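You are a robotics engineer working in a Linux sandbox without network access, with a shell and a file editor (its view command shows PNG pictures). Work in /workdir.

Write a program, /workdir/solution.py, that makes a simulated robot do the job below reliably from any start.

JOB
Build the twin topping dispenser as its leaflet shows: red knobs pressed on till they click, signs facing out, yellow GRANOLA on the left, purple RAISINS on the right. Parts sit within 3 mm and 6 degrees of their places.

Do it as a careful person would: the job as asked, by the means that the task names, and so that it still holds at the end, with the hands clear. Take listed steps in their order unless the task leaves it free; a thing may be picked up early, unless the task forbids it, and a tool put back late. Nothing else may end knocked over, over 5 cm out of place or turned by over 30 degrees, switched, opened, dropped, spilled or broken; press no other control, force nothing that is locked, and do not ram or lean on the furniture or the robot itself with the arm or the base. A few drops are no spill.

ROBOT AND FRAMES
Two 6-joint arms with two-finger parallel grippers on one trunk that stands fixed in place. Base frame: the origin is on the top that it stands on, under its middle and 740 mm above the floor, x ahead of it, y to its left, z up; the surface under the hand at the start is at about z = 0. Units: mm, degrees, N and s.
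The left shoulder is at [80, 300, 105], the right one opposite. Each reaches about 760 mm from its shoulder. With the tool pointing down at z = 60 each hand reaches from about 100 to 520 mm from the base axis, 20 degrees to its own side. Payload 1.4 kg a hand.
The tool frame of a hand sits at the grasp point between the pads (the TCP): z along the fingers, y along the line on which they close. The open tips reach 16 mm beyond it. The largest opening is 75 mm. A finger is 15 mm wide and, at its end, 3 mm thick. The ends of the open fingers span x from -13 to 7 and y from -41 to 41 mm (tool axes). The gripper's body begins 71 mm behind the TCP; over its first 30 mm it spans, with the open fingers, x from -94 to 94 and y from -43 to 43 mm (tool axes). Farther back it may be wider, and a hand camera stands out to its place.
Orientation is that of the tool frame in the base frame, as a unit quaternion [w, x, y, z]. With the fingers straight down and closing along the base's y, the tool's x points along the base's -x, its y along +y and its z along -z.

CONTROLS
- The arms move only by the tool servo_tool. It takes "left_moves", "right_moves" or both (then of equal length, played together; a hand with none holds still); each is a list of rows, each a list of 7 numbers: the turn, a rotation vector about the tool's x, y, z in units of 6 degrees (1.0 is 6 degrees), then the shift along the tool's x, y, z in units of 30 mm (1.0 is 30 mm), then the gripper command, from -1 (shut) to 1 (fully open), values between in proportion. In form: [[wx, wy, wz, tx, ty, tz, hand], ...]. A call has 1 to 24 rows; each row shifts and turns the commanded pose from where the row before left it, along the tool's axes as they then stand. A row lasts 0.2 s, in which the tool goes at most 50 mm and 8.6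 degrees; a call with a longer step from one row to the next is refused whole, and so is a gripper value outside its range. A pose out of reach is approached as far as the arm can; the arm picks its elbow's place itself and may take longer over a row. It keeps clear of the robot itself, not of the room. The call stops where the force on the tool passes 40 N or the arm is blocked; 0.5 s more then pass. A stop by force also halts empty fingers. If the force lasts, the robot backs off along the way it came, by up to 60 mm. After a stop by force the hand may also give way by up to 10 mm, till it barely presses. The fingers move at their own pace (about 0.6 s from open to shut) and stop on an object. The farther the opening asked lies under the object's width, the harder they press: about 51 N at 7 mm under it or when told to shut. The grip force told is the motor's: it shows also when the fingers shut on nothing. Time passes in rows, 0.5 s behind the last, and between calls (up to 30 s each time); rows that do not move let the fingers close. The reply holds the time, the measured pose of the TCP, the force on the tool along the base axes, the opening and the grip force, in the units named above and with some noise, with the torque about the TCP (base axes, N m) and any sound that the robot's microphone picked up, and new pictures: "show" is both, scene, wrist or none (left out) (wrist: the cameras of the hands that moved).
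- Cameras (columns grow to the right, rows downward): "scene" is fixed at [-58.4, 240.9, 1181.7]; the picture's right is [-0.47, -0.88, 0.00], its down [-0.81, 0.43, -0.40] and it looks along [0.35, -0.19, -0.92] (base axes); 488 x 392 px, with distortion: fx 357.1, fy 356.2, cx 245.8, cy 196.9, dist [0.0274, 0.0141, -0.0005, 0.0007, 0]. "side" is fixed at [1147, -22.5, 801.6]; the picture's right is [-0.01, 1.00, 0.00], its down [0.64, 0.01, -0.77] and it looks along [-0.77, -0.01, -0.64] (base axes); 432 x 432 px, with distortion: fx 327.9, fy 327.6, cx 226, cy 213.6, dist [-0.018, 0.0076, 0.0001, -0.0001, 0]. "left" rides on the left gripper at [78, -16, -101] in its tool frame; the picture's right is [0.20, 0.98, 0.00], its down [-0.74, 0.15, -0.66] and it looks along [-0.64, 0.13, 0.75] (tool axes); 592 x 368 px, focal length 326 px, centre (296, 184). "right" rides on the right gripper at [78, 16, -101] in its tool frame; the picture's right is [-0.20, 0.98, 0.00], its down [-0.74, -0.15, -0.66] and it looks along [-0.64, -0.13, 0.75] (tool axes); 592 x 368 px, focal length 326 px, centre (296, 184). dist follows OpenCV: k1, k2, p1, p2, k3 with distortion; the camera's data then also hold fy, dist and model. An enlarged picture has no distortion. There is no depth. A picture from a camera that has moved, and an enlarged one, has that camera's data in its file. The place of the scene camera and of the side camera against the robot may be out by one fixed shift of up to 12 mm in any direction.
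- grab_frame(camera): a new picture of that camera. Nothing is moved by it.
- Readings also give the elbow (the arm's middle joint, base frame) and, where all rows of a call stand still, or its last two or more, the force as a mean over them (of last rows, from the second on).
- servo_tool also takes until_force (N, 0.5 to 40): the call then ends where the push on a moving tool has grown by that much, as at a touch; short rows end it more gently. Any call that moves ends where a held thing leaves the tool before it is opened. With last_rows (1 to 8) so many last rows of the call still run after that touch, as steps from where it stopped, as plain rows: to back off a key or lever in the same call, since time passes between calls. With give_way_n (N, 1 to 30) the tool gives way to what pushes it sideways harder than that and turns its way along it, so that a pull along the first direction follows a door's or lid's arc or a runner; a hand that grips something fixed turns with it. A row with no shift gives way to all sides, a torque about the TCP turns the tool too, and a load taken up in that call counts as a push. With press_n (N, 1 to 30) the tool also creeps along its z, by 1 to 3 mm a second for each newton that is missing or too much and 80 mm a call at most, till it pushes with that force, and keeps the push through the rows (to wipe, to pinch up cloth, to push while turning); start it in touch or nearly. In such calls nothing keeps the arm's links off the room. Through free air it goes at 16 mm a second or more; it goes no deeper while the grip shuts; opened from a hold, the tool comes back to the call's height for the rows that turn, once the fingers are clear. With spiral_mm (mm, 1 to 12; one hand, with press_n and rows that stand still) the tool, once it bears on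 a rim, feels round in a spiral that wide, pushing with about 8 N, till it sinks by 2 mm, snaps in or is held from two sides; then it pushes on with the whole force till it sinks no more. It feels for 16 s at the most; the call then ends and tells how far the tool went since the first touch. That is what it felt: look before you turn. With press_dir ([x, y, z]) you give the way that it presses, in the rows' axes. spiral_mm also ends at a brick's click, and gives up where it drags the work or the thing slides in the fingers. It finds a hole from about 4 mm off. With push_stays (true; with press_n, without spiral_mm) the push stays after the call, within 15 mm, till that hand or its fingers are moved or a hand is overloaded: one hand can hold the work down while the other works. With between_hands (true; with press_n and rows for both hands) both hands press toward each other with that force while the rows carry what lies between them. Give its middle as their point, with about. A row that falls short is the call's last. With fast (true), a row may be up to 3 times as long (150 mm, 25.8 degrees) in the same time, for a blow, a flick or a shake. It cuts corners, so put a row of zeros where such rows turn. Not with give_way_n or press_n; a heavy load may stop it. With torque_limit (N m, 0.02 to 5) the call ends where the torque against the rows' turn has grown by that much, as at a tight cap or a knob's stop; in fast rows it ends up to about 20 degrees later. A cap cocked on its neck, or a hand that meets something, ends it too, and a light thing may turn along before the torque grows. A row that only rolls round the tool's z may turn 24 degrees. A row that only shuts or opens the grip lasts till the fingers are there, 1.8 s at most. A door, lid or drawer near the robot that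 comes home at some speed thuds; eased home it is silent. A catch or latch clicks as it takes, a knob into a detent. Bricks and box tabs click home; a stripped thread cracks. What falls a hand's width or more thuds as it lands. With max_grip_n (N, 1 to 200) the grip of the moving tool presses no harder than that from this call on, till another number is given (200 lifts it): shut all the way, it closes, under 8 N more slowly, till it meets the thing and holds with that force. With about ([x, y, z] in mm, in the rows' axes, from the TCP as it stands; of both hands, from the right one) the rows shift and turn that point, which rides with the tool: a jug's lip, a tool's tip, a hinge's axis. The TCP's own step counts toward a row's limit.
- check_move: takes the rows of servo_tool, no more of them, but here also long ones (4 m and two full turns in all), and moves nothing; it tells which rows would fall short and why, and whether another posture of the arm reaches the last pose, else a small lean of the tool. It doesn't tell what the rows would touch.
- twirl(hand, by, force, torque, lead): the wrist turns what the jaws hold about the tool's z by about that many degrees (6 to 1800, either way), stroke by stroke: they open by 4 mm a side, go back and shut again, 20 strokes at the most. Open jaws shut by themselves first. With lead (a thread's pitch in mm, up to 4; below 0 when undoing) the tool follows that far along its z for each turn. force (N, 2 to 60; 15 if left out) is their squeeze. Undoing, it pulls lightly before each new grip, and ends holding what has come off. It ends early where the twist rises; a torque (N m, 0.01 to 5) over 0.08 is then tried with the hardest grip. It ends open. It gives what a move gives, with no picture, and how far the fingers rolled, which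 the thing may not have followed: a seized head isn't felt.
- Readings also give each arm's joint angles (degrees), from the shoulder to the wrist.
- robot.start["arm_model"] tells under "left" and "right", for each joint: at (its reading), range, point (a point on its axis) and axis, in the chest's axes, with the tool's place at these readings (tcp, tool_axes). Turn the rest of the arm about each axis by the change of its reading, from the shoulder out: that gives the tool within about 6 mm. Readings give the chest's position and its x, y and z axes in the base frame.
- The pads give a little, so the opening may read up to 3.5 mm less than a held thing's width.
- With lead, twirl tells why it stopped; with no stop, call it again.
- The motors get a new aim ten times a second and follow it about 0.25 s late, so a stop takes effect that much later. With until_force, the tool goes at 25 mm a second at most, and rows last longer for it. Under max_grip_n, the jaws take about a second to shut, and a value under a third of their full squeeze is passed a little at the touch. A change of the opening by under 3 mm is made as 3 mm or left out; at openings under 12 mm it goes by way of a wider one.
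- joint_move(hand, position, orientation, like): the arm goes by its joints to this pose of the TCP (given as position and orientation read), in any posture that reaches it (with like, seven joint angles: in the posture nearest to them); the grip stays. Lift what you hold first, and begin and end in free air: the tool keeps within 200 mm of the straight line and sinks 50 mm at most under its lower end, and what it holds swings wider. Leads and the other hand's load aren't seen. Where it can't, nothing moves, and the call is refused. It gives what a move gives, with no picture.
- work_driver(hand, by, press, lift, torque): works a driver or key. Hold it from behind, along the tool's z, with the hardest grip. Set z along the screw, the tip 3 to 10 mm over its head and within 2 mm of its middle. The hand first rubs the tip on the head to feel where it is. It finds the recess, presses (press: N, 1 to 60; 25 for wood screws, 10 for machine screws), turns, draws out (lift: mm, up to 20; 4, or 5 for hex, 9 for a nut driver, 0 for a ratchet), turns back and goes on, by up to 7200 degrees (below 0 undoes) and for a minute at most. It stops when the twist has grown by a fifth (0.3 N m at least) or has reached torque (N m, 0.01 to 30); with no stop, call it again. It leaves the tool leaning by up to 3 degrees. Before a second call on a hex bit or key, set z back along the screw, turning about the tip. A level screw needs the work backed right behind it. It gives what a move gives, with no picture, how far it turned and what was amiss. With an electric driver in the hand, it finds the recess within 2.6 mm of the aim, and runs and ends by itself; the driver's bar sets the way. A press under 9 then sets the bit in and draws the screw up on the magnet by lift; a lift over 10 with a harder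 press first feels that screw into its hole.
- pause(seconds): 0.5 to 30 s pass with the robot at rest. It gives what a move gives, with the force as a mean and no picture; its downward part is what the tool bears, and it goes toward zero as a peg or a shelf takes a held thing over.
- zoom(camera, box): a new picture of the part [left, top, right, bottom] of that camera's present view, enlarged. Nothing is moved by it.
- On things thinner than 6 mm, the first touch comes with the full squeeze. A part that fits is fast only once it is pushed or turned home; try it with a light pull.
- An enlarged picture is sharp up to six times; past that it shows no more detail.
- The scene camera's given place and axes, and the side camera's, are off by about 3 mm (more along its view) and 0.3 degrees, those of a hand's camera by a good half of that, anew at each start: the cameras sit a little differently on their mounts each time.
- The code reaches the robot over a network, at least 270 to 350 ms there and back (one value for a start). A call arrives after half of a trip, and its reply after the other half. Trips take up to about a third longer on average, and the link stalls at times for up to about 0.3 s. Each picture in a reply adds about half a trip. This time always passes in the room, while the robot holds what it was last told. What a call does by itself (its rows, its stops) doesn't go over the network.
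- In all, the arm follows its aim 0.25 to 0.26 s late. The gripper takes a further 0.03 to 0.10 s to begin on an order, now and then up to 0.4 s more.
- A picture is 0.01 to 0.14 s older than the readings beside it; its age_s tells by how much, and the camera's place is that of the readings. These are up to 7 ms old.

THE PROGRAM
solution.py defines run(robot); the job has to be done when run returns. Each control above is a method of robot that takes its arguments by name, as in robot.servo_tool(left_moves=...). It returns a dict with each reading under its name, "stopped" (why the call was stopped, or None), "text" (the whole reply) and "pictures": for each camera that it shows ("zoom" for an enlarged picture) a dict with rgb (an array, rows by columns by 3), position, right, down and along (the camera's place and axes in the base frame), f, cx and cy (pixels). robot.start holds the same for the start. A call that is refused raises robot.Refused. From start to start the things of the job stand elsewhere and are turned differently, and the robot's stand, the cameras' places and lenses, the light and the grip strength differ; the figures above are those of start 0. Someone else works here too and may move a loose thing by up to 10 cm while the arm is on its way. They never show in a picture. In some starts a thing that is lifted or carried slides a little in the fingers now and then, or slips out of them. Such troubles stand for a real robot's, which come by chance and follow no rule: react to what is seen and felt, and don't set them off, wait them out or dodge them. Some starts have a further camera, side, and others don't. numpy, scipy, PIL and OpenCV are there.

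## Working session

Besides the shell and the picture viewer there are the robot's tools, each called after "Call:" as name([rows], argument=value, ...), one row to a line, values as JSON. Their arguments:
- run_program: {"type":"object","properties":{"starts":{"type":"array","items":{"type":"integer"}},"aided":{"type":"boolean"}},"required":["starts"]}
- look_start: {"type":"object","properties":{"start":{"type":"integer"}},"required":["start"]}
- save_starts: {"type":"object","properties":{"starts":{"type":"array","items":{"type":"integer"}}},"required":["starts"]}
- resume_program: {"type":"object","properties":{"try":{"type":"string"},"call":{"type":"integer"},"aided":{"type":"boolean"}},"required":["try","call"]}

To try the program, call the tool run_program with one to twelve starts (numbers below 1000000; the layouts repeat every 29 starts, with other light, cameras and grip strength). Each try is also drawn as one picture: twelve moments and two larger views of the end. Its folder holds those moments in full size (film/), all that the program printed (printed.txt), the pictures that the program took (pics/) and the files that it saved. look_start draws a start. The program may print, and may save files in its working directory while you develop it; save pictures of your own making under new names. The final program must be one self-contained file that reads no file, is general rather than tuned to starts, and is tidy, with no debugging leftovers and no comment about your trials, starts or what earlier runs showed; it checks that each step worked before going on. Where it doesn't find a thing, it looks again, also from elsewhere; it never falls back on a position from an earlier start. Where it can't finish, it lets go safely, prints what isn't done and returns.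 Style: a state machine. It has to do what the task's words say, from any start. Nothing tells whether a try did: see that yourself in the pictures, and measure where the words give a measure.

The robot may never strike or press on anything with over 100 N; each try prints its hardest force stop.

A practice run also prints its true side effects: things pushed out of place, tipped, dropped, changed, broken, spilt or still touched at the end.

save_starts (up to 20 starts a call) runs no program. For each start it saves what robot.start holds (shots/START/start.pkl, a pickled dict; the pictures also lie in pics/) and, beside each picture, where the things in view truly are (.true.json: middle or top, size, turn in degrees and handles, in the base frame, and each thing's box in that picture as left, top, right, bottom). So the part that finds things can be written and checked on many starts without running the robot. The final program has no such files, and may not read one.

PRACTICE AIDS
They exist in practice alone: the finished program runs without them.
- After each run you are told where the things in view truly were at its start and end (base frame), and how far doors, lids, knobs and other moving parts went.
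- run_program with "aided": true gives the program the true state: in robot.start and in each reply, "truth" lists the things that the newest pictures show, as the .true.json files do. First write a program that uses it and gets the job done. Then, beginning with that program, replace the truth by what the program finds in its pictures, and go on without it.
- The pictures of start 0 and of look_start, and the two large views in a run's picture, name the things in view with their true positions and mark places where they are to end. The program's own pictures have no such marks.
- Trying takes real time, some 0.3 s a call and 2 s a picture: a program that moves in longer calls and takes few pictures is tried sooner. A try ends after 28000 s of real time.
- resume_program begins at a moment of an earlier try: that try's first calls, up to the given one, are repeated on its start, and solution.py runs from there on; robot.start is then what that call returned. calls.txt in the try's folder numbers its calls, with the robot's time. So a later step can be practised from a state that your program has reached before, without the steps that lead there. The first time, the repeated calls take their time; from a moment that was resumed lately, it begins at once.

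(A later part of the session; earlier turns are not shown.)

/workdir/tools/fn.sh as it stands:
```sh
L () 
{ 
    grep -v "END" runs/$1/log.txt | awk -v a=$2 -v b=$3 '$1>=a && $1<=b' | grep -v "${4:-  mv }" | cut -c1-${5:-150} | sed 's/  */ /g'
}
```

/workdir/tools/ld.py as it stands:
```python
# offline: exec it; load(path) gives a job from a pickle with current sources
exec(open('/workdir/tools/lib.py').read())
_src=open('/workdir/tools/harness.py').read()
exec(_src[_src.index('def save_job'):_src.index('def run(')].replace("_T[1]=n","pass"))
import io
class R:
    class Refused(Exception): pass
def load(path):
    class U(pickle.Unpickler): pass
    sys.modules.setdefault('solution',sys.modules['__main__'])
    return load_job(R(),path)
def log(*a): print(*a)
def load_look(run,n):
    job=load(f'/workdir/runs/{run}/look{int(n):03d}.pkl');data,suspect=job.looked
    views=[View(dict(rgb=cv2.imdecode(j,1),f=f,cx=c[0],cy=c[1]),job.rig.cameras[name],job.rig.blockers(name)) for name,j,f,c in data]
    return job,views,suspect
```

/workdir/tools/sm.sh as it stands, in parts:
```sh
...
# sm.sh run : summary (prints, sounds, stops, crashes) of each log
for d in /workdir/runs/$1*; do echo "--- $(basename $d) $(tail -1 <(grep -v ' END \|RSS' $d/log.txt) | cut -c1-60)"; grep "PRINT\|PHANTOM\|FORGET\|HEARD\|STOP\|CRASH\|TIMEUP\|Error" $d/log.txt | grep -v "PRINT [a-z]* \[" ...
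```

Call:
run_program(starts=[29,33,36,38,41,46,54,59], aided=true)

```text
start 29: the program ran to its end; ended at 1220 s after 866 calls; force stops 0; side effects: none; picture: runs/035_start29/film.png
truly, at the start (base frame, mm): dispenser stand middle [334.0, 2.0, 54.0], turned -93.0 degrees; catch pan middle [353.0, 309.0, 11.0], turned -80.0 degrees; black chute middle [279.0, 196.0, 19.0], turned -69.0 degrees; wheel housing middle [104.0, 75.0, 20.0], turned 23.0 degrees; paddle wheel middle [492.0, 72.0, 21.0], turned -90.0 degrees; clear hopper middle [575.0, 398.0, 53.0], turned -156.0 degrees; granola sign middle [458.0, -7.0, 22.0], turned -102.0 degrees; hopper cover middle [485.0, 195.0, 16.0], turned -90.0 degrees; catch pan middle [406.0, -384.0, 11.0], turned -153.0 degrees; black chute middle [239.0, -218.0, 19.0], turned 164.0 degrees; wheel housing middle [323.0, -189.0, 20.0], turned 87.0 degrees; paddle wheel middle [480.0, -104.0, 21.0], turned -87.0 degrees; clear hopper middle [620.0, -384.0, 53.0], turned 120.0 degrees; raisins sign middle [509.0, -19.0, 22.0], turned -102.0 degrees; hopper cover middle [485.0, -215.0, 16.0], turned -90.0 degrees; red knob middle [138.0, 177.0, 15.0], turned 55.0 degrees
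truly, at the end (base frame, mm): dispenser stand middle [334.0, 2.0, 54.0], turned -93.0 degrees; catch pan middle [311.0, 69.0, 21.0], turned -93.0 degrees; black chute middle [337.0, 68.0, 76.0], turned -58.0 degrees; wheel housing middle [337.0, 68.0, 115.0], turned 87.0 degrees; paddle wheel middle [326.0, 69.0, 127.0], turned -93.0 degrees; clear hopper middle [333.0, 68.0, 180.0], turned -93.0 degrees; granola sign middle [287.0, 70.0, 213.0], turned -93.0 degrees; hopper cover middle [336.0, 68.0, 241.0], turned -93.0 degrees; catch pan middle [304.0, -61.0, 21.0], turned -93.0 degrees; black chute middle [330.0, -64.0, 76.0], turned -107.0 degrees; wheel housing middle [331.0, -63.0, 115.0], turned 87.0 degrees; paddle wheel middle [321.0, -62.0, 127.0], turned -93.0 degrees; clear hopper middle [328.0, -62.0, 180.0], turned -93.0 degrees; raisins sign middle [282.0, -60.0, 213.0], turned -93.0 degrees; hopper cover middle [331.0, -62.0, 241.0], turned -93.0 degrees; red knob middle [283.0, 71.0, 127.0], turned 87.0 degrees
placed 16 cpu 117 calls 866

start 33: the program ran to its end; ended at 1622 s after 1126 calls; force stops 0; side effects: none; picture: runs/035_start33/film.png
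truly, at the start (base frame, mm): dispenser stand middle [342.0, -323.0, 54.0], turned -94.0 degrees; catch pan middle [302.0, 66.0, 11.0], turned -61.0 degrees; black chute middle [165.0, -281.0, 19.0], turned -13.0 degrees; wheel housing middle [234.0, -97.0, 20.0], turned -37.0 degrees; paddle wheel middle [492.0, -212.0, 21.0], turned -89.0 degrees; clear hopper middle [534.0, 55.0, 53.0], turned 99.0 degrees; granola sign middle [460.0, -287.0, 22.0], turned -91.0 degrees; hopper cover middle [401.0, -105.0, 16.0], turned -167.0 degrees; catch pan middle [378.0, -700.0, 11.0], turned 115.0 degrees; black chute middle [213.0, -588.0, 19.0], turned 161.0 degrees; wheel housing middle [337.0, -534.0, 20.0], turned -154.0 degrees; paddle wheel middle [485.0, -410.0, 21.0], turned -90.0 degrees; clear hopper middle [591.0, -628.0, 53.0], turned -178.0 degrees; raisins sign middle [512.0, -288.0, 22.0], turned -91.0 degrees; hopper cover middle [493.0, -509.0, 16.0], turned -178.0 degrees; red knob middle [43.0, -140.0, 15.0], turned -47.0 degrees
truly, at the end (base frame, mm): dispenser stand middle [342.0, -323.0, 54.0], turned -94.0 degrees; catch pan middle [311.0, -387.0, 21.0], turned -94.0 degrees; black chute middle [337.0, -389.0, 76.0], turned 72.0 degrees; wheel housing middle [338.0, -389.0, 115.0], turned -94.0 degrees; paddle wheel middle [330.0, -389.0, 127.0], turned -94.0 degrees; clear hopper middle [335.0, -388.0, 180.0], turned -94.0 degrees; granola sign middle [296.0, -253.0, 213.0], turned -93.0 degrees; hopper cover middle [338.0, -389.0, 241.0], turned 176.0 degrees; catch pan middle [319.0, -255.0, 21.0], turned -94.0 degrees; black chute middle [345.0, -257.0, 76.0], turned -141.0 degrees; wheel housing middle [347.0, -258.0, 115.0], turned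 -93.0 degrees; paddle wheel middle [336.0, -258.0, 127.0], turned -93.0 degrees; clear hopper middle [343.0, -257.0, 180.0], turned -93.0 degrees; raisins sign middle [288.0, -385.0, 213.0], turned -94.0 degrees; hopper cover middle [346.0, -258.0, 241.0], turned 177.0 degrees; red knob middle [293.0, -255.0, 127.0], turned -96.0 degrees
placed 16 cpu 247 calls 1126

start 36: the program ran to its end; ended at 2310 s after 1375 calls; force stops 0; side effects: none; picture: runs/035_start36/film.png
truly, at the start (base frame, mm): dispenser stand middle [267.0, -58.0, 54.0], turned -83.0 degrees; catch pan middle [256.0, 312.0, 11.0], turned -17.0 degrees; black chute middle [144.0, 128.0, 19.0], turned 179.0 degrees; wheel housing middle [33.0, 122.0, 20.0], turned 98.0 degrees; paddle wheel middle [450.0, 14.0, 21.0], turned -109.0 degrees; clear hopper middle [517.0, 269.0, 53.0], turned -74.0 degrees; granola sign middle [403.0, -77.0, 22.0], turned -95.0 degrees; hopper cover middle [334.0, 157.0, 16.0], turned -90.0 degrees; catch pan middle [358.0, -515.0, 11.0], turned -90.0 degrees; black chute middle [2.0, -167.0, 19.0], turned 93.0 degrees; wheel housing middle [203.0, -276.0, 20.0], turned 152.0 degrees; paddle wheel middle [447.0, -166.0, 21.0], turned -91.0 degrees; clear hopper middle [550.0, -401.0, 53.0], turned -112.0 degrees; raisins sign middle [455.0, -82.0, 22.0], turned -95.0 degrees; hopper cover middle [448.0, -260.0, 16.0], turned -90.0 degrees; red knob middle [66.0, -74.0, 15.0], turned 25.0 degrees
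truly, at the end (base frame, mm): dispenser stand middle [176.0, -60.0, 54.0], turned -85.0 degrees; catch pan middle [128.0, 3.0, 21.0], turned -85.0 degrees; black chute middle [182.0, -125.0, 76.0], turned -173.0 degrees; wheel housing middle [171.0, 6.0, 115.0], turned -86.0 degrees; paddle wheel middle [160.0, 6.0, 127.0], turned -86.0 degrees; clear hopper middle [177.0, -126.0, 180.0], turned -86.0 degrees; granola sign middle [121.0, 1.0, 213.0], turned -86.0 degrees; hopper cover middle [182.0, -126.0, 241.0], turned -86.0 degrees; catch pan middle [154.0, -127.0, 21.0], turned -86.0 degrees; black chute middle [170.0, 5.0, 76.0], turned 100.0 degrees; wheel housing middle [181.0, -126.0, 115.0], turned 95.0 degrees; paddle wheel middle [170.0, -127.0, 127.0], turned -86.0 degrees; clear hopper middle [168.0, 5.0, 180.0], turned -86.0 degrees; raisins sign middle [131.0, -129.0, 213.0], turned -86.0 degrees; hopper cover middle [171.0, 6.0, 242.0], turned 4.0 degrees; red knob middle [127.0, -130.0, 127.0], turned -86.0 degrees
TIMEUP
placed 16 cpu 517 calls 1375

start 38: the program ran to its end; ended at 1842 s after 1137 calls; force stops 0; side effects: none; picture: runs/035_start38/film.png
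truly, at the start (base frame, mm): dispenser stand middle [306.0, -353.0, 54.0], turned 87.0 degrees; catch pan middle [308.0, 55.0, 11.0], turned -82.0 degrees; black chute middle [228.0, -145.0, 19.0], turned 49.0 degrees; wheel housing middle [82.0, -109.0, 20.0], turned -75.0 degrees; paddle wheel middle [452.0, -210.0, 21.0], turned -84.0 degrees; clear hopper middle [594.0, 32.0, 53.0], turned -83.0 degrees; granola sign middle [426.0, -292.0, 22.0], turned -93.0 degrees; hopper cover middle [463.0, -107.0, 16.0], turned 0.0 degrees; catch pan middle [216.0, -752.0, 11.0], turned 170.0 degrees; black chute middle [116.0, -592.0, 19.0], turned 178.0 degrees; wheel housing middle [158.0, -370.0, 20.0], turned -105.0 degrees; paddle wheel middle [456.0, -456.0, 21.0], turned -72.0 degrees; clear hopper middle [607.0, -664.0, 53.0], turned -126.0 degrees; raisins sign middle [478.0, -295.0, 22.0], turned -93.0 degrees; hopper cover middle [399.0, -581.0, 16.0], turned -112.0 degrees; red knob middle [255.0, -41.0, 15.0], turned -81.0 degrees
truly, at the end (base frame, mm): dispenser stand middle [306.0, -353.0, 54.0], turned 87.0 degrees; catch pan middle [329.0, -420.0, 21.0], turned 87.0 degrees; black chute middle [302.0, -419.0, 76.0], turned 18.0 degrees; wheel housing middle [309.0, -286.0, 115.0], turned -94.0 degrees; paddle wheel middle [319.0, -286.0, 127.0], turned 86.0 degrees; clear hopper middle [306.0, -420.0, 180.0], turned 87.0 degrees; granola sign middle [353.0, -422.0, 213.0], turned 87.0 degrees; hopper cover middle [302.0, -420.0, 241.0], turned -94.0 degrees; catch pan middle [323.0, -288.0, 22.0], turned -94.0 degrees; black chute middle [311.0, -287.0, 76.0], turned -110.0 degrees; wheel housing middle [303.0, -419.0, 115.0], turned -93.0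 degrees; paddle wheel middle [313.0, -419.0, 127.0], turned 88.0 degrees; clear hopper middle [313.0, -287.0, 180.0], turned 86.0 degrees; raisins sign middle [358.0, -291.0, 213.0], turned 86.0 degrees; hopper cover middle [309.0, -287.0, 241.0], turned -93.0 degrees; red knob middle [355.0, -422.0, 127.0], turned 86.0 degrees
placed 16 cpu 233 calls 1137

start 41: the program ran to its end; ended at 1850 s after 1129 calls; force stops 0; side effects: none; picture: runs/035_start41/film.png
truly, at the start (base frame, mm): dispenser stand middle [223.0, 82.0, 54.0], turned -18.0 degrees; catch pan middle [332.0, 398.0, 11.0], turned -98.0 degrees; black chute middle [109.0, 449.0, 19.0], turned -70.0 degrees; wheel housing middle [199.0, 339.0, 20.0], turned 105.0 degrees; paddle wheel middle [371.0, 287.0, 21.0], turned -64.0 degrees; clear hopper middle [635.0, 430.0, 53.0], turned 79.0 degrees; granola sign middle [410.0, 77.0, 22.0], turned -85.0 degrees; hopper cover middle [485.0, 295.0, 16.0], turned -90.0 degrees; catch pan middle [401.0, -325.0, 11.0], turned -54.0 degrees; black chute middle [216.0, -260.0, 19.0], turned 170.0 degrees; wheel housing middle [313.0, -100.0, 20.0], turned 152.0 degrees; paddle wheel middle [439.0, -8.0, 21.0], turned -83.0 degrees; clear hopper middle [616.0, -281.0, 53.0], turned -31.0 degrees; raisins sign middle [461.0, 82.0, 22.0], turned -85.0 degrees; hopper cover middle [473.0, -159.0, 16.0], turned 1.0 degrees; red knob middle [145.0, 251.0, 15.0], turned -47.0 degrees
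truly, at the end (base frame, mm): dispenser stand middle [230.0, 90.0, 54.0], turned -13.0 degrees; catch pan middle [160.0, 79.0, 21.0], turned -13.0 degrees; black chute middle [166.0, 106.0, 76.0], turned 86.0 degrees; wheel housing middle [165.0, 105.0, 115.0], turned -14.0 degrees; paddle wheel middle [291.0, 65.0, 127.0], turned -16.0 degrees; clear hopper middle [293.0, 72.0, 180.0], turned -14.0 degrees; granola sign middle [152.0, 56.0, 213.0], turned -14.0 degrees; hopper cover middle [293.0, 75.0, 241.0], turned -104.0 degrees; catch pan middle [289.0, 49.0, 21.0], turned -14.0 degrees; black chute middle [293.0, 75.0, 76.0], turned -85.0 degrees; wheel housing middle [294.0, 75.0, 115.0], turned 166.0 degrees; paddle wheel middle [163.0, 95.0, 127.0], turned -13.0 degrees; clear hopper middle [164.0, 102.0, 180.0], turned -14.0 degrees; raisins sign middle [280.0, 27.0, 213.0], turned -14.0 degrees; hopper cover middle [164.0, 105.0, 241.0], turned 76.0 degrees; red knob middle [280.0, 24.0, 127.0], turned -16.0 degrees
placed 16 cpu 293 calls 1129

start 46: the program ran to its end; ended at 1719 s after 1070 calls; force stops 0; side effects: none; picture: runs/035_start46/film.png
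truly, at the start (base frame, mm): dispenser stand middle [287.0, -4.0, 54.0], turned 87.0 degrees; catch pan middle [451.0, 339.0, 11.0], turned -177.0 degrees; black chute middle [202.0, 282.0, 19.0], turned -153.0 degrees; wheel housing middle [376.0, 197.0, 20.0], turned 132.0 degrees; paddle wheel middle [467.0, 104.0, 21.0], turned -89.0 degrees; clear hopper middle [598.0, 355.0, 53.0], turned -52.0 degrees; granola sign middle [468.0, -1.0, 22.0], turned -106.0 degrees; hopper cover middle [485.0, 195.0, 16.0], turned -90.0 degrees; catch pan middle [282.0, -380.0, 11.0], turned -75.0 degrees; black chute middle [119.0, 0.0, 19.0], turned -169.0 degrees; wheel housing middle [280.0, -255.0, 20.0], turned 19.0 degrees; paddle wheel middle [488.0, -98.0, 21.0], turned -94.0 degrees; clear hopper middle [525.0, -361.0, 53.0], turned -97.0 degrees; raisins sign middle [518.0, -16.0, 22.0], turned -106.0 degrees; hopper cover middle [443.0, -215.0, 16.0], turned 96.0 degrees; red knob middle [183.0, 175.0, 15.0], turned 92.0 degrees
truly, at the end (base frame, mm): dispenser stand middle [286.0, -4.0, 54.0], turned 87.0 degrees; catch pan middle [316.0, 61.0, 21.0], turned 87.0 degrees; black chute middle [289.0, 62.0, 76.0], turned 159.0 degrees; wheel housing middle [290.0, 62.0, 115.0], turned 87.0 degrees; paddle wheel middle [294.0, -69.0, 127.0], turned 88.0 degrees; clear hopper middle [287.0, -69.0, 180.0], turned 88.0 degrees; granola sign middle [334.0, -72.0, 213.0], turned 88.0 degrees; hopper cover middle [289.0, 62.0, 241.0], turned -93.0 degrees; catch pan middle [310.0, -71.0, 21.0], turned 87.0 degrees; black chute middle [284.0, -69.0, 76.0], turned 172.0 degrees; wheel housing middle [284.0, -69.0, 115.0], turned -92.0 degrees; paddle wheel middle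 [300.0, 62.0, 127.0], turned 87.0 degrees; clear hopper middle [294.0, 62.0, 180.0], turned 87.0 degrees; raisins sign middle [340.0, 58.0, 213.0], turned 86.0 degrees; hopper cover middle [283.0, -69.0, 241.0], turned 89.0 degrees; red knob middle [336.0, -71.0, 127.0], turned 88.0 degrees
placed 16 cpu 233 calls 1070

start 54: the program ran to its end; ended at 1268 s after 860 calls; force stops 0; side effects: none; picture: runs/035_start54/film.png
truly, at the start (base frame, mm): dispenser stand middle [323.0, 77.0, 54.0], turned -90.0 degrees; catch pan middle [327.0, 467.0, 11.0], turned 58.0 degrees; black chute middle [154.0, 384.0, 19.0], turned -62.0 degrees; wheel housing middle [284.0, 344.0, 20.0], turned 128.0 degrees; paddle wheel middle [477.0, 198.0, 21.0], turned -102.0 degrees; clear hopper middle [564.0, 485.0, 53.0], turned -63.0 degrees; granola sign middle [459.0, 97.0, 22.0], turned -98.0 degrees; hopper cover middle [403.0, 314.0, 16.0], turned -171.0 degrees; catch pan middle [328.0, -341.0, 11.0], turned 172.0 degrees; black chute middle [139.0, 26.0, 19.0], turned 84.0 degrees; wheel housing middle [123.0, -146.0, 20.0], turned 166.0 degrees; paddle wheel middle [462.0, 4.0, 21.0], turned -95.0 degrees; clear hopper middle [565.0, -194.0, 53.0], turned -124.0 degrees; raisins sign middle [510.0, 90.0, 22.0], turned -98.0 degrees; hopper cover middle [302.0, -143.0, 16.0], turned 7.0 degrees; red knob middle [222.0, 259.0, 15.0], turned 158.0 degrees
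truly, at the end (base frame, mm): dispenser stand middle [323.0, 77.0, 54.0], turned -90.0 degrees; catch pan middle [296.0, 10.0, 21.0], turned -90.0 degrees; black chute middle [322.0, 143.0, 76.0], turned -137.0 degrees; wheel housing middle [323.0, 143.0, 115.0], turned 90.0 degrees; paddle wheel middle [312.0, 142.0, 127.0], turned -90.0 degrees; clear hopper middle [319.0, 142.0, 180.0], turned -90.0 degrees; granola sign middle [272.0, 141.0, 213.0], turned -89.0 degrees; hopper cover middle [323.0, 142.0, 241.0], turned -179.0 degrees; catch pan middle [296.0, 144.0, 21.0], turned -90.0 degrees; black chute middle [323.0, 10.0, 76.0], turned 100.0 degrees; wheel housing middle [324.0, 10.0, 115.0], turned -90.0 degrees; paddle wheel middle [314.0, 10.0, 127.0], turned -90.0 degrees; clear hopper middle [320.0, 10.0, 180.0], turned -91.0 degrees; raisins sign middle [273.0, 10.0, 213.0], turned -91.0 degrees; hopper cover middle [323.0, 9.0, 241.0], turned -1.0 degrees; red knob middle [269.0, 142.0, 127.0], turned 90.0 degrees
placed 16 cpu 105 calls 860

start 59: the program ran to its end; ended at 2057 s after 1308 calls; force stops 0; side effects: none; picture: runs/035_start59/film.png
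truly, at the start (base frame, mm): dispenser stand middle [290.0, -342.0, 54.0], turned 178.0 degrees; catch pan middle [396.0, 42.0, 11.0], turned -78.0 degrees; black chute middle [167.0, -149.0, 19.0], turned 1.0 degrees; wheel housing middle [284.0, -206.0, 20.0], turned 156.0 degrees; paddle wheel middle [490.0, -213.0, 21.0], turned -94.0 degrees; clear hopper middle [546.0, 39.0, 53.0], turned -177.0 degrees; granola sign middle [470.0, -332.0, 22.0], turned -90.0 degrees; hopper cover middle [484.0, -110.0, 16.0], turned 82.0 degrees; catch pan middle [354.0, -677.0, 11.0], turned -21.0 degrees; black chute middle [67.0, -489.0, 19.0], turned -114.0 degrees; wheel housing middle [333.0, -533.0, 20.0], turned -49.0 degrees; paddle wheel middle [485.0, -416.0, 21.0], turned -85.0 degrees; clear hopper middle [603.0, -648.0, 53.0], turned 77.0 degrees; raisins sign middle [522.0, -332.0, 22.0], turned -90.0 degrees; hopper cover middle [485.0, -515.0, 16.0], turned -90.0 degrees; red knob middle [270.0, -78.0, 15.0], turned -60.0 degrees
truly, at the end (base frame, mm): dispenser stand middle [298.0, -338.0, 54.0], turned 174.0 degrees; catch pan middle [367.0, -317.0, 21.0], turned 175.0 degrees; black chute middle [231.0, -331.0, 76.0], turned -34.0 degrees; wheel housing middle [504.0, -394.0, 31.0], turned -91.0 degrees; paddle wheel middle [670.0, 303.0, 21.0], turned -125.0 degrees; clear hopper middle [546.0, 39.0, 53.0], turned -177.0 degrees; granola sign middle [297.0, -540.0, 18.0], turned 135.0 degrees; hopper cover middle [485.0, -108.0, 16.0], turned 82.0 degrees; catch pan middle [235.0, -305.0, 21.0], turned 174.0 degrees; black chute middle [362.0, -346.0, 76.0], turned 0.0 degrees; wheel housing middle [461.0, -191.0, 26.0], turned 37.0 degrees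; paddle wheel middle [495.0, -461.0, 21.0], turned 90.0 degrees; clear hopper middle [225.0, -332.0, 161.0], turned 175.0 degrees; raisins sign middle [301.0, -1.0, 18.0], turned 45.0 degrees; hopper cover middle [484.0, -525.0, 16.0], turned -100.0 degrees; red knob middle [705.0, 279.0, 21.0], turned -125.0 degrees
placed 10 cpu 257 calls 1308
```

```bash
cd /workdir; ls runs/035_start29 | grep -v "pkl\|npz"; for s in 29 33 36 38 41 46 54 59; do echo "--- $s"; grep "PRINT\|PHANTOM\|FORGET\|HEARD\|STOP\|CRASH\|TIMEUP\|Error" runs/035_start$s/log.txt | grep -v "PRINT [a-z]* [01]: \[" | sed 's/PRINT //;s/HEARD heard://;s/  */ /g;s/\.[0-9] c[0-9]*//' | cut -c1-100 | head -40 | tr '\n' '|'; echo; done
```

```text
calls.txt
film
film.png
log.txt
pics
printed.txt
solution.py
--- 29
 653 snap| 750 snap|
--- 33
 857 snap|1005 snap|1586 the raisins may not sit well, and no hand gets at it|
--- 36
 108 confirm: the stand isn't where it was| 108 FORGET stand [259.0 -51.2 54.0]| 320 the pan may not sit well, and no hand gets at it| 805 approach: the move stopped: out of reach|1037 grasp: the move stopped: out of reach|1678 snap|1837 snap|2280 the granola may not sit well, and no hand gets at it|2310 TIMEUP|
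--- 38
 946 snap|1119 snap|1652 STOP stopped in row 5 (right hand): the held thing left the tool; the commanded pose is now the|1652 carry: the move stopped: stopped in row 5 (right hand): the held thing left the tool; the comma|1652 FORGET cover [ 467.9 -100.2 157.8]|1808 the granola may not sit well, and no hand gets at it|
--- 41
 189 STOP stopped in row 4 (right hand): the held thing left the tool; the commanded pose is now the| 189 carry: the move stopped: stopped in row 4 (right hand): the held thing left the tool; the comma| 189 FORGET pan [ 533.9 -350.1 137.9]| 272 STOP stopped in row 5 (right hand): the held thing left the tool; the commanded pose is now the| 272 carry: the move stopped: stopped in row 5 (right hand): the held thing left the tool; the comma| 272 FORGET pan [ 544.5 -342.9 187.6]| 446 choose: no hand can bring the pan to its place| 469 FORGET pan [ 530.4 -272.8 8.4]| 960 snap|1117 snap|1122 leave_knob: the stand isn't where it was|1152 FORGET stand [222.6 85.1 54.2]|1396 search: no stand is to be seen|
--- 46
 936 snap|1077 snap|
--- 54
 9 ADD pan [ 336.2 -365.5 10.8] 1.23 PHANTOM?| 718 snap| 812 snap|
--- 59
 154 carry: the left arm doesn't reach| 172 carry: the left arm doesn't reach| 919 snap| 999 line_up: the knob doesn't come into line|1108 withdraw: the knob doesn't go in|1112 snap|1119 survey: the move stopped: out of reach|1120 thud|1134 FORGET stand [ 291.1 -341.2 54.1]|1134 FORGET granola [ 470.7 -331.3 22.0]|1134 FORGET raisins [ 522.7 -331.1 21.9]|1162 confirm: the rack isn't where it was|1162 FORGET rack [ 508.4 -324.3 6.5]|1173 FORGET granola [ 483.4 -324.0 18.0]|1203 confirm: the rack isn't where it was|1203 FORGET rack [ 508.5 -324.9 6.6]|1226 confirm: the rack isn't where it was|1226 FORGET rack [ 508.6 -325.1 6.6]|1423 line_up: the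 housing seems out of its seat|1465 the housing may not sit well, and no hand gets at it|1562 grasp: the fingers shut to 0.0 mm|1616 grasp: the fingers shut to 0.0 mm|1653 grasp: the fingers shut to 0.0 mm|1692 grasp: the fingers shut to 0.0 mm|1727 grasp: the fingers shut to 0.0 mm|1766 grasp: the fingers shut to 0.0 mm|1808 grasp: the fingers shut to 0.0 mm|1848 grasp: the fingers shut to 0.0 mm|1887 grasp: the fingers shut to 0.0 mm|1925 grasp: the fingers shut to 0.0 mm|1965 grasp: the fingers shut to 0.0 mm|2003 grasp: the fingers shut to 0.0 mm|2046 grasp: the fingers shut to 0.0 mm|2046 not done: hopper, hopper and the steps that follow|
```

View /workdir/runs/035_start29/film.png

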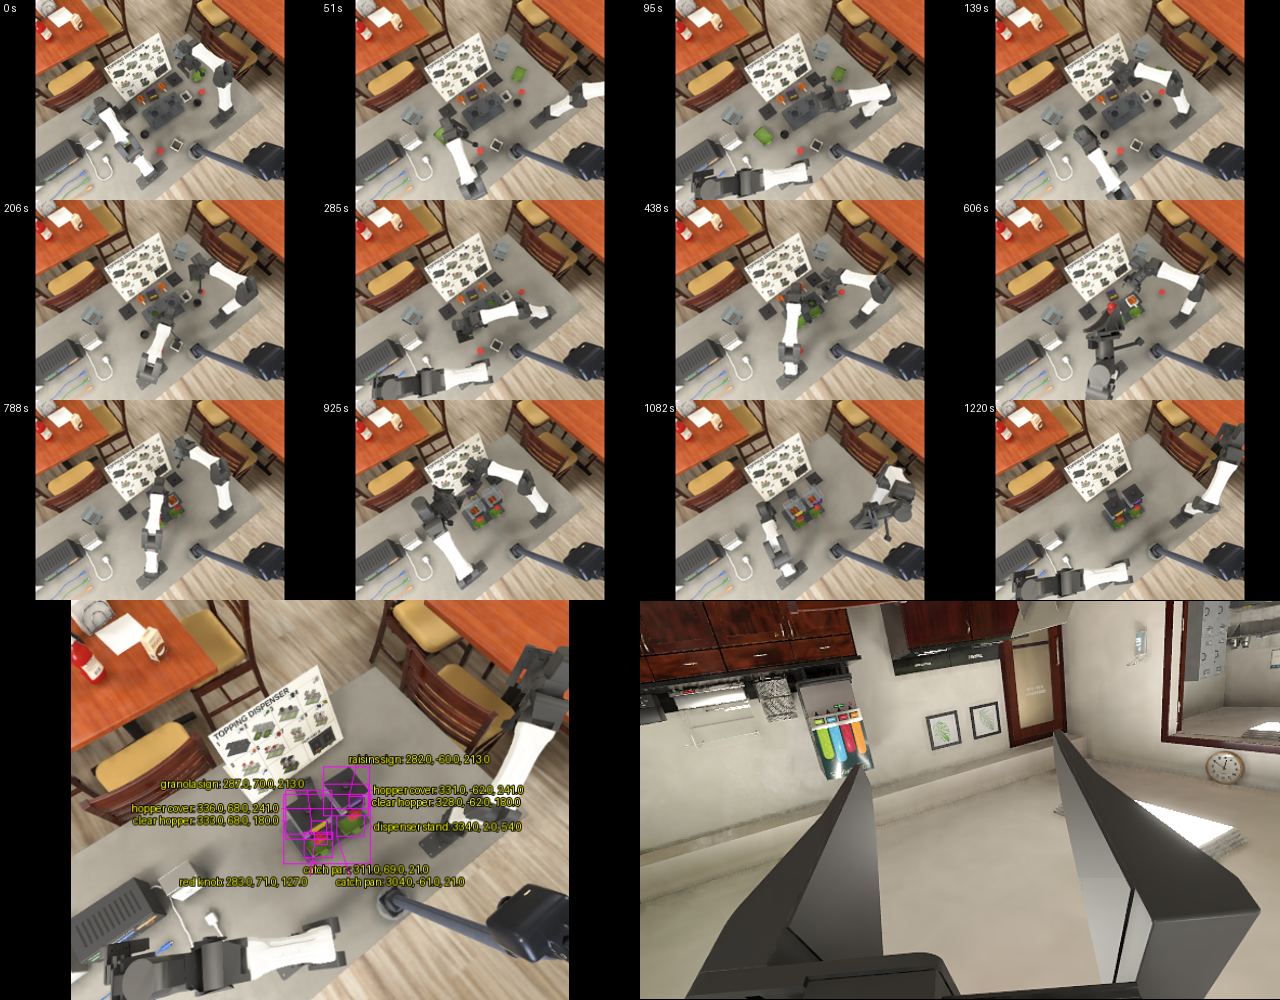

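```bash
cd /workdir && cat src/i_sight.py
```

```text
# ---------------------------------------------------------------- finding things and keeping track of them

TABLE_LOW, TABLE_HIGH = np.array([-60.0, -840.0]), np.array([760.0, 840.0])
ON_TABLE = (0.05, 0.05, 2.5, 2.0, 2.0, 0.05)
SHIFTED = (0.05, 0.05, 7, 7, 7, 0.05)
IN_HAND = (1.2, 2.0, 1.2, 1.0, 0.5, 1.0)
SLID = (1.5, 14, 1.5, 4, 0.5, 5)
SEATED = (0.7, 0.7, 1.5, 1.0, 1.0, 1.0)
ASKEW = (4, 4, 4, 2, 2, 6)
FOUND, PRESENT, BEARING, PROOF = 0.72, 0.17, 0.23, 0.4
CONVINCING = {"stand": 0.26, "pan": 0.26, "rack": 0.3, "hopper": 0.2, "leaflet": 0.2}


class Lost(Setback):
    def __init__(self, thing):
        super().__init__(f"the {thing.kind.name} isn't where it was")
        self.thing = thing


def table_points(step):
    """Points of the table that an arm can reach."""
    points = np.mgrid[TABLE_LOW[0]:TABLE_HIGH[0]:step, TABLE_LOW[1]:TABLE_HIGH[1]:step, 0:1].reshape(3, -1).T
    return points[np.hypot(points[:, 0] - 60, np.abs(points[:, 1]) - 300) < 730]


class Search:
    """Slides a shape's edges and colour over the table as one view shows it, block by block and level by level."""

    LEVEL, BLOCK, RIM = 15.0, 420.0, 270.0

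    def __init__(self, view, cell):
        self.view, self.cell, self.layers, self.maps = view, cell, {}, {}
        self.low = TABLE_LOW - self.RIM
        self.grid = np.moveaxis(np.mgrid[tuple(slice(a, b, cell) for a, b in zip(self.low, TABLE_HIGH + 2 * self.RIM))], 0, -1)

    def layer(self, level, channel):
        """Edges of one direction, or one tint, as they would lie at the height of a level."""
        if level not in self.maps:
            pixels, depth = self.view.project(np.dstack([self.grid, np.full(self.grid.shape[:2], level * self.LEVEL)]))
            pixels = np.where(depth[..., None] > 20, pixels, -9).clip(-9, 9999).round().astype(np.int16)
            blocked = cv2.remap(self.view.sight, pixels, None, cv2.INTER_NEAREST) < depth
            self.maps[level] = np.where(blocked[..., None], np.int16(-9), pixels)
        if (level, channel) not in self.layers:
            if isinstance(channel, str):
                colours = cv2.remap(cv2.blur(self.view.rgb, (3, 3)), self.maps[level], None, cv2.INTER_NEAREST)
                layer = 100 * self.view.likeness(colours, channel) * (self.maps[level][..., 0] >= 0)
            else:
                image = self.view.edge_maps(3 if self.cell < 4 else 5)[channel]
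                layer = cv2.remap(image.view(np.uint8), self.maps[level], None, cv2.INTER_NEAREST).view(np.int8)
            self.layers[level, channel] = layer.astype(np.int8)
        return self.layers[level, channel]

    def tally(self, points, channels, count):
        """The mean over the points of their layers, for each shift of them within a block."""
        eye = self.view.camera.pose[:3, 3]
        levels = np.round(points[:, 2] / self.LEVEL).astype(int)
        slid = eye + (points - eye) * ((eye[2] - levels * self.LEVEL) / (eye[2] - points[:, 2]))[:, None]
        cells = np.round((slid[:, :2] - self.low) / self.cell).astype(int) - count // 2
        total = np.zeros((count, count), np.int16)
        for (i, j), level, channel in zip(cells.clip(0, np.array(self.grid.shape[:2]) - count).tolist(), levels.tolist(), channels):
            total += self.layer(level, channel)[i:i + count, j:j + count]
        return total / np.float32(100 * len(points))

    def candidates(self, kind, rests):
        """Likely poses, the best first."""
        shape, view, found = kind.shape, self.view, []
        size = min(self.BLOCK, 0.4 * view.camera.pose[2, 3])
        count = int(size / self.cell) + 2
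        middles = np.unique((table_points(40)[view.shows(table_points(40)), :2] - TABLE_LOW) // size, axis=0)
        for (x, y), rest in itertools.product(TABLE_LOW + (middles + 0.5) * size, rests):
            period = kind.period(rest)
            yaws = np.linspace(0, period, int(np.radians(period) * shape.radius / (2.0 * self.cell)) + 1, endpoint=False)
            best, best_yaw = np.full((count, count), -1, np.float32), np.zeros((count, count))
            for yaw in yaws if period > 20 else [0]:
                node = Node(flat(x, y, yaw) @ rest, shape=shape)
                index = facing_edges(view, node, shape.radius * view.f / (9 * norm(view.camera.pose[:3, 3] - (x, y, 0))))
                eye = apply(inv(node.pose), view.camera.pose[:3, 3])
                index = index[~shape.hides(eye, shape.points[index] + 0.3 * shape.out[index])]
                if len(index) < 8:
                    continue
                points, _, normal, _ = edge_geometry(view, node, index[np.argsort(shape.rank[index])[:90]])
                inside, around = apply(node.pose, shape.inner[:14]), view.surroundings(node)
                variety = min(0.4 + 4 * np.linalg.eigvalsh(normal.T @ normal / len(normal))[0], 1)
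                score = variety * self.tally(points, direction_bins(normal).tolist(), count) \
                    + 0.35 * (self.tally(inside, [shape.tint] * 14, count) - self.tally(around, [shape.tint] * 14, count))
                best_yaw[score > best] = yaw
                best = np.maximum(best, score)
            peaks = (best == ndimage.maximum_filter(best, int(shape.radius / self.cell / 2) + 3)) & (best > 0.15)
            found += [(best[i, j], flat(x + (i - count // 2) * self.cell, y + (j - count // 2) * self.cell, best_yaw[i, j]) @ rest)
                      for i, j in np.argwhere(peaks)]
        return sorted(found, key=lambda pair: -pair[0])


class Sight:
    """Fits the things on the bench to what the cameras show."""

    def __init__(self, bench):
        self.bench, self.rig, self.belief = bench, bench.rig, bench.rig.belief
        self.views, self.overview, self.phantoms = [], None, []

    def hiders(self, but=None):
        return [t for t in self.bench.things if t is not but] + [f for arm in self.rig.arms.values() for f in arm.fingers]

    def middles(self):
        return np.array([t.middle for t in self.bench.things])

    def missing(self):
        return [name for name, count in STOCK.items() if len(self.bench.all(name)) < count]

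    def trial(self, views, kind, pose, spread, about, but=None):
        """Fit a thing of that kind near a pose, with the cameras as they are."""
        belief, node = Belief(), Node(pose, shape=kind.shape)
        belief.doubt(node, spread, about=about)
        fit = Fit(belief, views, [node], self.hiders(but))
        fit.align(views[0], [node])
        return node, fit.refine()

    def find(self, view):
        """Add what the view shows of the missing things. Those that were there before may have fallen over."""
        searches = {}
        for name in self.missing():
            kind = self.bench.kinds[name]
            if name == "rack":
                signs = [t for t in self.bench.things if t.kind.name in SIGNS and t.parent is None]
                poses = [(0.5, sign.pose @ shift(0, y, -4)) for sign in signs for y in (-26, 26)]
            else:
                cell = 6.0 if kind.shape.radius > 120 else 3.0
                fallen = kind.rests[1:] * any(t.kind is kind and t.proven for t in self.bench.lost)
                poses = searches.setdefault(cell, Search(view, cell)).candidates(kind, [kind.delivered, *fallen])
            rated = [self.rate(view, kind, *pair) for pair in [p for p in poses[:80] if self.plausible(view, kind, p[1])][:8]]
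            for worth, pose in sorted(rated, key=lambda pair: -pair[0]):
                if worth * self.disfavour(pose) > FOUND * kind.clarity ** 0.5 and name in self.missing() and self.plausible(view, kind, pose):
                    self.add(kind, pose)

    def disfavour(self, pose):
        """Less is expected of a spot for each find there that came to nothing."""
        return 0.8 ** sum(norm(pose[:2, 3] - spot) < 30 for spot in self.phantoms)

    def convinces(self, thing):
        least = CONVINCING.get(thing.kind.name, 0.42) * self.disfavour(thing.pose)
        return self.rate(self.views[0], thing.kind, 0, thing.pose, thing)[0] > least

    def reconsider(self, view, thing):
        """A thing that fell may lie on another side than it seemed from afar."""
        kind = thing.kind
        near = [pose for _, pose in Search(view, 3.0).candidates(kind, kind.rests) if norm(apply(pose, kind.shape.middle) - thing.middle) < 35]
        rated = [self.rate(view, kind, 0, pose, thing) for pose in (thing.pose, *near[:10])]
        thing.lie_at(max(rated, key=lambda pair: pair[0])[1])
        thing.fell = False
        self.unsettle(thing)

    def add(self, kind, pose):
        """Put a thing on the bench; a lost one of its kind comes back with all that rides on it."""
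        thing = next((t for t in self.bench.lost if t.kind is kind), None) or Thing(kind, pose)
        if thing in self.bench.lost:
            self.bench.lost.remove(thing)
            thing.fell = len(kind.rests) > 1
            if kind.name == "stand":
                pose = min((pose @ look for look in kind.looks), key=lambda T: apart(T, thing.pose)[1])
            if kind.name in SIGNS and pose[2, 2] < 0.9:
                pose = min(pose, pose @ hinged(kind.shape.middle, Y, 180), key=lambda T: apart(T, thing.pose)[0])
        thing.lie_at(pose)
        thing.proven = False
        self.bench.things.append(thing)
        self.unsettle(thing)

    def forget(self, thing):
        if thing in self.bench.things:
            self.bench.things.remove(thing)
            self.bench.lost.append(thing)
            self.phantoms += [thing.pose[:2, 3]] * (not thing.proven)
        thing.station = None

    def rate(self, view, kind, score, pose, but=None):
        """How well a thing of that kind can be made to fit near a pose, in edges and colour, and the pose that does."""
        tries = [self.trial([view], kind, pose @ look, (0.05, 0.05, 3, 3, 3, 0.05), shift(pose[:3, 3]), but)
                 for look in kind.looks]
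        node, fit = max(tries, key=lambda pair: pair[1].support[pair[0]])
        support = fit.support[node] * min(fit.seen[node] / max(20, 0.4 * kind.shape.radius), 1)
        tint = view.tint_of(node, self.hiders(but))
        return (score + support) * (0.3 + 0.7 * ramp(tint, 0.1, 0.6 if kind.shape.tint in HUES else 0.3)), node.pose

    def plausible(self, view, kind, pose):
        """The leaflet faces the robot, a part has table around it, and nothing lies within another thing."""
        if kind.name == "leaflet" and pose[:3, 1] @ pose[:3, 3] < 0:
            return False
        if kind.holds and np.hypot(pose[0, 3] - 60, abs(pose[1, 3]) - 300) > 700:
            return False
        if kind.holds and view.share(view.surroundings(Node(pose, shape=kind.shape)), "grey", []) < 0.35:
            return False
        balls, middle = carry(pose, skin_balls(kind.shape)), apply(pose, kind.shape.middle)
        others = [t for t in self.bench.things if not {kind.name, t.kind.name} <= {"rack", *SIGNS} and t.parent not in self.bench.lost]
        inside = [np.all(np.abs(apply(inv(t.pose), middle) - t.shape.middle) < (t.shape.upper - t.shape.lower) / 2)
                  for t in others if t.kind.name not in ("stand", "pan")]
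        return not any(inside) and thing_gaps(balls, others).min() > -0.5 and ball_gaps(balls, self.rig.blockers(None)).min() > -25

    def fit(self, views):
        fit = Fit(self.belief, views, self.bench.things, self.hiders())
        for view in views:
            fit.align(view, self.bench.things)
        return fit.refine((10, 5, 3))

    def audit(self, view, thing):
        """The view's evidence for each way round that a thing on the table might be."""
        trials = [self.trial([view], thing.kind, thing.pose @ look, ON_TABLE, shift(thing.middle), thing)
                  for look in thing.kind.looks]
        return np.array([fit.evidence(node) for node, fit in trials])

    def lettering(self, camera, sign):
        """Which face of a sign a camera has before it (-1 front, 1 back), and how many times streakier than its plain
        top its middle is. That is None if the face doesn't show well."""
        line = unit(apply(inv(sign.pose), self.rig.cameras[camera].pose[:3, 3]) - sign.shape.middle)
        face = np.sign(line[1])
        points = apply(sign.pose, np.array([(x, 2.2 * face, z) for z in range(14, 32) for x in np.arange(-18, 18, 0.25)]))
        view = self.rig.view(camera, apply(sign.pose, 1.5 * sign.shape.hull - 0.5 * sign.shape.middle))
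        if view is None or abs(line[1]) < 0.4 or len(unhidden(view, points[::6], self.hiders(sign))) < 0.9 * len(points[::6]):
            return face, None
        pixels = np.float32(view.project(points)[0]).reshape(18, -1, 2)
        rows = cv2.remap(view.levels(), pixels, None, cv2.INTER_LINEAR, borderMode=cv2.BORDER_REPLICATE).mean(2)
        streaks = (ndimage.gaussian_filter1d(rows, 1.5) - ndimage.gaussian_filter1d(rows, 7)).std(1)
        return face, np.sort(streaks[:8])[-3] / (np.median(streaks[11:]) + 0.5)

    def doubts(self, thing):
        """The frame in which a thing may have moved, by how much it usually has, and by how much at worst."""
        if thing.parent is None:
            return shift(thing.pose[:3, 3]), ON_TABLE, SHIFTED
        if thing.carried:
            return thing.parent.pose @ shift(PAD), IN_HAND, SLID
        return shift(thing.middle), SEATED, ASKEW

    def unsettle(self, thing):
        about, usual, _ = self.doubts(thing)
        self.belief.doubt(thing, usual, about=about)

    def study(self, views, suspect=None):
        """Fit all things to the views. Gives the fit and, if the suspect rather seems to have been shifted or to be
        the other way round, the change that this takes."""
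        fit, change = self.fit(views), None
        if suspect is not None:
            about, _, worst = self.doubts(suspect)
            looks = suspect.kind.looks if suspect.parent is None else suspect.kind.misfits[:1 if suspect.carried else None]
            floor = -np.inf if suspect.station is None else self.bench.seat(suspect.kind, suspect.station)[2, 3] - 2
            best = 1.1 * fit.evidence(suspect) + 1.5
            for look in looks:
                node, trial = self.trial(views, suspect.kind, suspect.pose @ look, worst, about, suspect)
                if trial.evidence(node) > best and node.pose[2, 3] > floor:
                    way, angle = apart(node.pose, suspect.pose)
                    best, change = trial.evidence(node), inv(suspect.pose) @ node.pose if way > 1.5 or angle > 2 else None
        return fit, change

    def look(self, thing, arm, afar=False):
        """Look at a thing with an arm's camera and, if wanted or needed, with the others that see it."""
        for each in self.bench.things:
            about, usual, _ = self.doubts(each)
            self.belief.doubt(each, np.multiply(usual, 0.2 if usual is IN_HAND else 0.04), 1.0, about)
        views = self.views = [self.rig.view(arm.name)]
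        if not afar:
            fit, change = self.study(views, thing)
            if change is None and fit.evidence(thing) > 7:
                return self.conclude(fit, thing)
            fit.undo()
        points = apply(thing.pose, thing.shape.skin)
        frame = np.vstack([points, thing.middle + 48 * np.vstack([np.eye(3), -np.eye(3)])])
        shares = {c: self.rig.sees(c, points) for c in self.rig.cameras if c != arm.name}
        views += filter(None, [self.rig.view(c, frame) for c in sorted(shares, key=lambda c: -shares[c])[:2] if shares[c] > 0.3])
        fit, change = self.study(views, thing)
        if change is not None:
            fit.undo()
            thing.local = thing.local @ change
            self.unsettle(thing)
            fit = self.fit(views)
        if thing.carried and len(views) > 1 and self.cross_check(views[1:], thing):
            fit = self.fit(views)
        return self.conclude(fit, thing)

    def cross_check(self, views, load):
        """One edge of a thin part is easily taken for the next, and its own hand's camera hardly tells how far off
        the work is. Shift the hand if the views from the side ask for that, and tell whether they did."""
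        (here, tied), (there, free) = (self.trial(views, load.kind, load.pose, spread, shift(load.middle), load)
                                       for spread in (np.repeat((0.05, 0.3), 3), np.repeat((0.5, 3), 3)))
        if free.evidence(there) < 1.15 * tied.evidence(here) + 3:
            return False
        hand = load.parent
        hand.pose = moved(hand.pose, apply(there.pose, load.shape.middle) - load.middle)
        self.belief.doubt(hand, WOBBLE, 1.0)
        self.unsettle(load)
        return True

    def conclude(self, fit, thing):
        """The thing and the stand have to be there. Other things that don't show where they should are to be proven anew."""
        for each, least in ((thing, 15), *((stand, 60) for stand in self.bench.all("stand"))):
            if fit.seen[each] > least and fit.support[each] < PRESENT * each.kind.clarity:
                fit.undo()
                raise Lost(each)
        for each in fit.things:
            bears = each.station is not None and each.kind.name in BASES
            floor = BEARING if bears else PRESENT * (each.parent is None and each.kind.clarity == 1)
            each.proven &= each is thing or fit.seen[each] < 60 + 140 * bears or fit.support[each] >= floor
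        return self.accept(fit)

    def accept(self, fit):
        """Take a fit to close views for good. It proves the things that it shows clearly."""
        fit.accept()
        for thing in fit.things:
            thing.proven |= fit.seen[thing] > 25 and fit.support[thing] > PROOF * thing.kind.clarity and not thing.fell
        return fit

    def chart(self):
        self.bench.chart.update(self.overview, self.bench.things)
```

```bash
cd /workdir && . tools/fn.sh; grep -n "ADD pan\|PRINT pan\|== .* pan " runs/035_start38/log.txt | cut -c1-140 | sed 's/  */ /g' | head -50; cat runs/035_start38/printed.txt | head; cat tools/lk.py
```

```text
7: 9.0 c11 ADD pan [ 203.7 -757.8 10.7] 1.28 
8: 9.0 c11 ADD pan [297.0 48.8 10.7] 1.19 
67: 125.6 c50 == approach pan left st 0 relay cost 8.3 w 27 [ 0.0 0.0 20.0] [0.0 0.0 0.0] cpu 21
77: 145.4 c59 == grasp pan left st 0 relay cost 8.3 w 27 [ 0.0 0.0 20.0] [0.0 0.0 0.0] cpu 22
83: 154.9 c64 == carry pan left st 0 relay cost 8.3 w 29 [ 0.0 0.0 20.0] [0.0 0.0 0.0] cpu 22
90: 172.1 c72 == set_down pan left st 0 relay cost 8.0 w 29 [ 0.0 0.0 20.0] [0.0 0.0 0.0] cpu 24
102: 181.0 c83 == approach pan right st 0 cost 2.9 w 27 [120.0 -25.0 40.0] [0.0 1.5 0.7] cpu 29
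111: 217.7 c94 == grasp pan right st 0 cost 2.9 w 27 [120.0 -25.0 40.0] [0.0 1.5 0.7] cpu 30
118: 226.8 c100 == carry pan right st 0 cost 2.9 w 28 [120.0 -25.0 40.0] [0.0 1.5 0.7] cpu 30
127: 246.0 c109 == line_up pan right st 0 cost 1.8 w 28 [120.0 -25.0 40.0] [0.0 1.5 0.7] cpu 32
132: 247.6 c112 == line_up pan right st 0 cost 1.8 w 28 [120.0 -25.0 40.0] [0.0 1.5 0.7] cpu 32
136: 253.3 c115 == line_up pan right st 0 cost 1.8 w 28 [120.0 -25.0 40.0] [0.0 1.5 0.7] cpu 33
141: 257.7 c119 == insert pan right st 0 cost 1.8 w 28 [120.0 -25.0 40.0] [0.0 1.5 0.7] cpu 33
147: 265.4 c124 == release pan right st 0 cost 1.8 w 28 [120.0 -25.0 40.0] [0.0 1.5 0.7] cpu 33
150: 268.8 c126 == inspect pan right st 0 cost 1.8 w 28 [120.0 -25.0 40.0] [0.0 1.5 0.7] cpu 33
153: 268.8 c128 PRINT pan 0: [ 0.1 -0.4 0.1 0.8 -0.7 0.4] TRUE [0.3 0.1 0.4] yaw 0 tilt 0
155: 268.8 c130 == approach pan right st 1 relay cost 9.2 w 27 [ 0.0 0.0 20.0] [0.0 0.0 0.0] cpu 35
163: 283.8 c138 == grasp pan right st 1 relay cost 9.2 w 27 [ 0.0 0.0 20.0] [0.0 0.0 0.0] cpu 35
170: 292.4 c144 == carry pan right st 1 relay cost 9.2 w 28 [ 0.0 0.0 20.0] [0.0 0.0 0.0] cpu 36
176: 303.9 c150 == set_down pan right st 1 relay cost 9.1 w 28 [ 0.0 0.0 20.0] [0.0 0.0 0.0] cpu 37
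186: 313.2 c160 == approach pan right st 1 cost 4.8 w 2 [-120.0 -25.0 40.0] [0.0 1.5 0.7] cpu 38
194: 329.5 c168 == approach pan right st 1 cost 4.0 w 2 [-120.0 -25.0 40.0] [0.0 1.5 0.7] cpu 39
199: 347.6 c174 == grasp pan right st 1 cost 4.0 w 2 [-120.0 -25.0 40.0] [0.0 1.5 0.7] cpu 39
205: 355.8 c179 == carry pan right st 1 cost 4.0 w 4 [-120.0 -25.0 40.0] [0.0 1.5 0.7] cpu 39
211: 381.1 c187 == line_up pan right st 1 cost 2.4 w 4 [-120.0 -25.0 40.0] [0.0 1.5 0.7] cpu 40
215: 382.2 c191 == line_up pan right st 1 cost 2.4 w 4 [-120.0 -25.0 40.0] [0.0 1.5 0.7] cpu 41
220: 388.3 c195 == line_up pan right st 1 cost 2.4 w 4 [-120.0 -25.0 40.0] [0.0 1.5 0.7] cpu 42
225: 393.6 c200 == insert pan right st 1 cost 2.4 w 4 [-120.0 -25.0 40.0] [0.0 1.5 0.7] cpu 42
232: 403.0 c206 == release pan right st 1 cost 2.4 w 4 [-120.0 -25.0 40.0] [0.0 1.5 0.7] cpu 42
235: 406.4 c208 == inspect pan right st 1 cost 2.4 w 4 [-120.0 -25.0 40.0] [0.0 1.5 0.7] cpu 42
238: 406.4 c211 PRINT pan 1: [ 1.1 -0.2 -0.9 -0.5 -1.4 0.8] TRUE [-0.2 13. 1.4] yaw -1 tilt 1
869:1403.3 c825 == shove pan right st 1 cost 2.4 w 0 [ 0.0 -8.3 20.0] [0.0 0.0 0.0] cpu 195
887:1426.7 c840 == inspect pan right st 1 cost 2.4 w 0 [ 0.0 -8.3 20.0] [0.0 0.0 0.0] cpu 197
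890:1426.7 c843 PRINT pan 1: [ 1.3 -0.2 -1.0 -0.3 -1.4 1.2] TRUE [-0.2 13. 1.4] yaw -1 tilt 1
placed 16 cpu 233 calls 1137
# montage of looks (re-fitted with current sources): lk.py rundir cols scale n[:view[:x,y,w,h]] ...   (n with suffix b = before the fit, r = raw)
exec(open('/workdir/tools/ld.py').read())
d,cols,sc=sys.argv[1],int(sys.argv[2]),float(sys.argv[3]);ims=[]
for a in sys.argv[4:]:
    n,*rest=a.split(':');job,views,sus=load_look(d,n.rstrip('br'))
    if n[-1] not in 'br':
        L=sus.local if sus else None;fit,ch=job.sight.study(views,sus);print(end="" if ch is None else "CHANGE %s "%twist(ch))
        if sus: print(n,sus.kind.name,twist(inv(L)@sus.local),fit.seen[sus],round(fit.support[sus],2))
    for k,v in enumerate(views):
        if rest and str(k) not in rest[0]: continue
        im=draw(v,job.bench.things if n[-1]!='r' else [],job.sight.hiders(),scale=sc,gain=1.3,gap=6)
        if len(rest)>1: x,y,w,h=(int(float(t)*sc) for t in rest[1].split(','));im=im[y:y+h,x:x+w].copy()
        cv2.putText(im,n,(3,14),0,.5,(255,255,255),1);ims.append(im)
mont(ims,'/workdir/v/a.png',cols)
```

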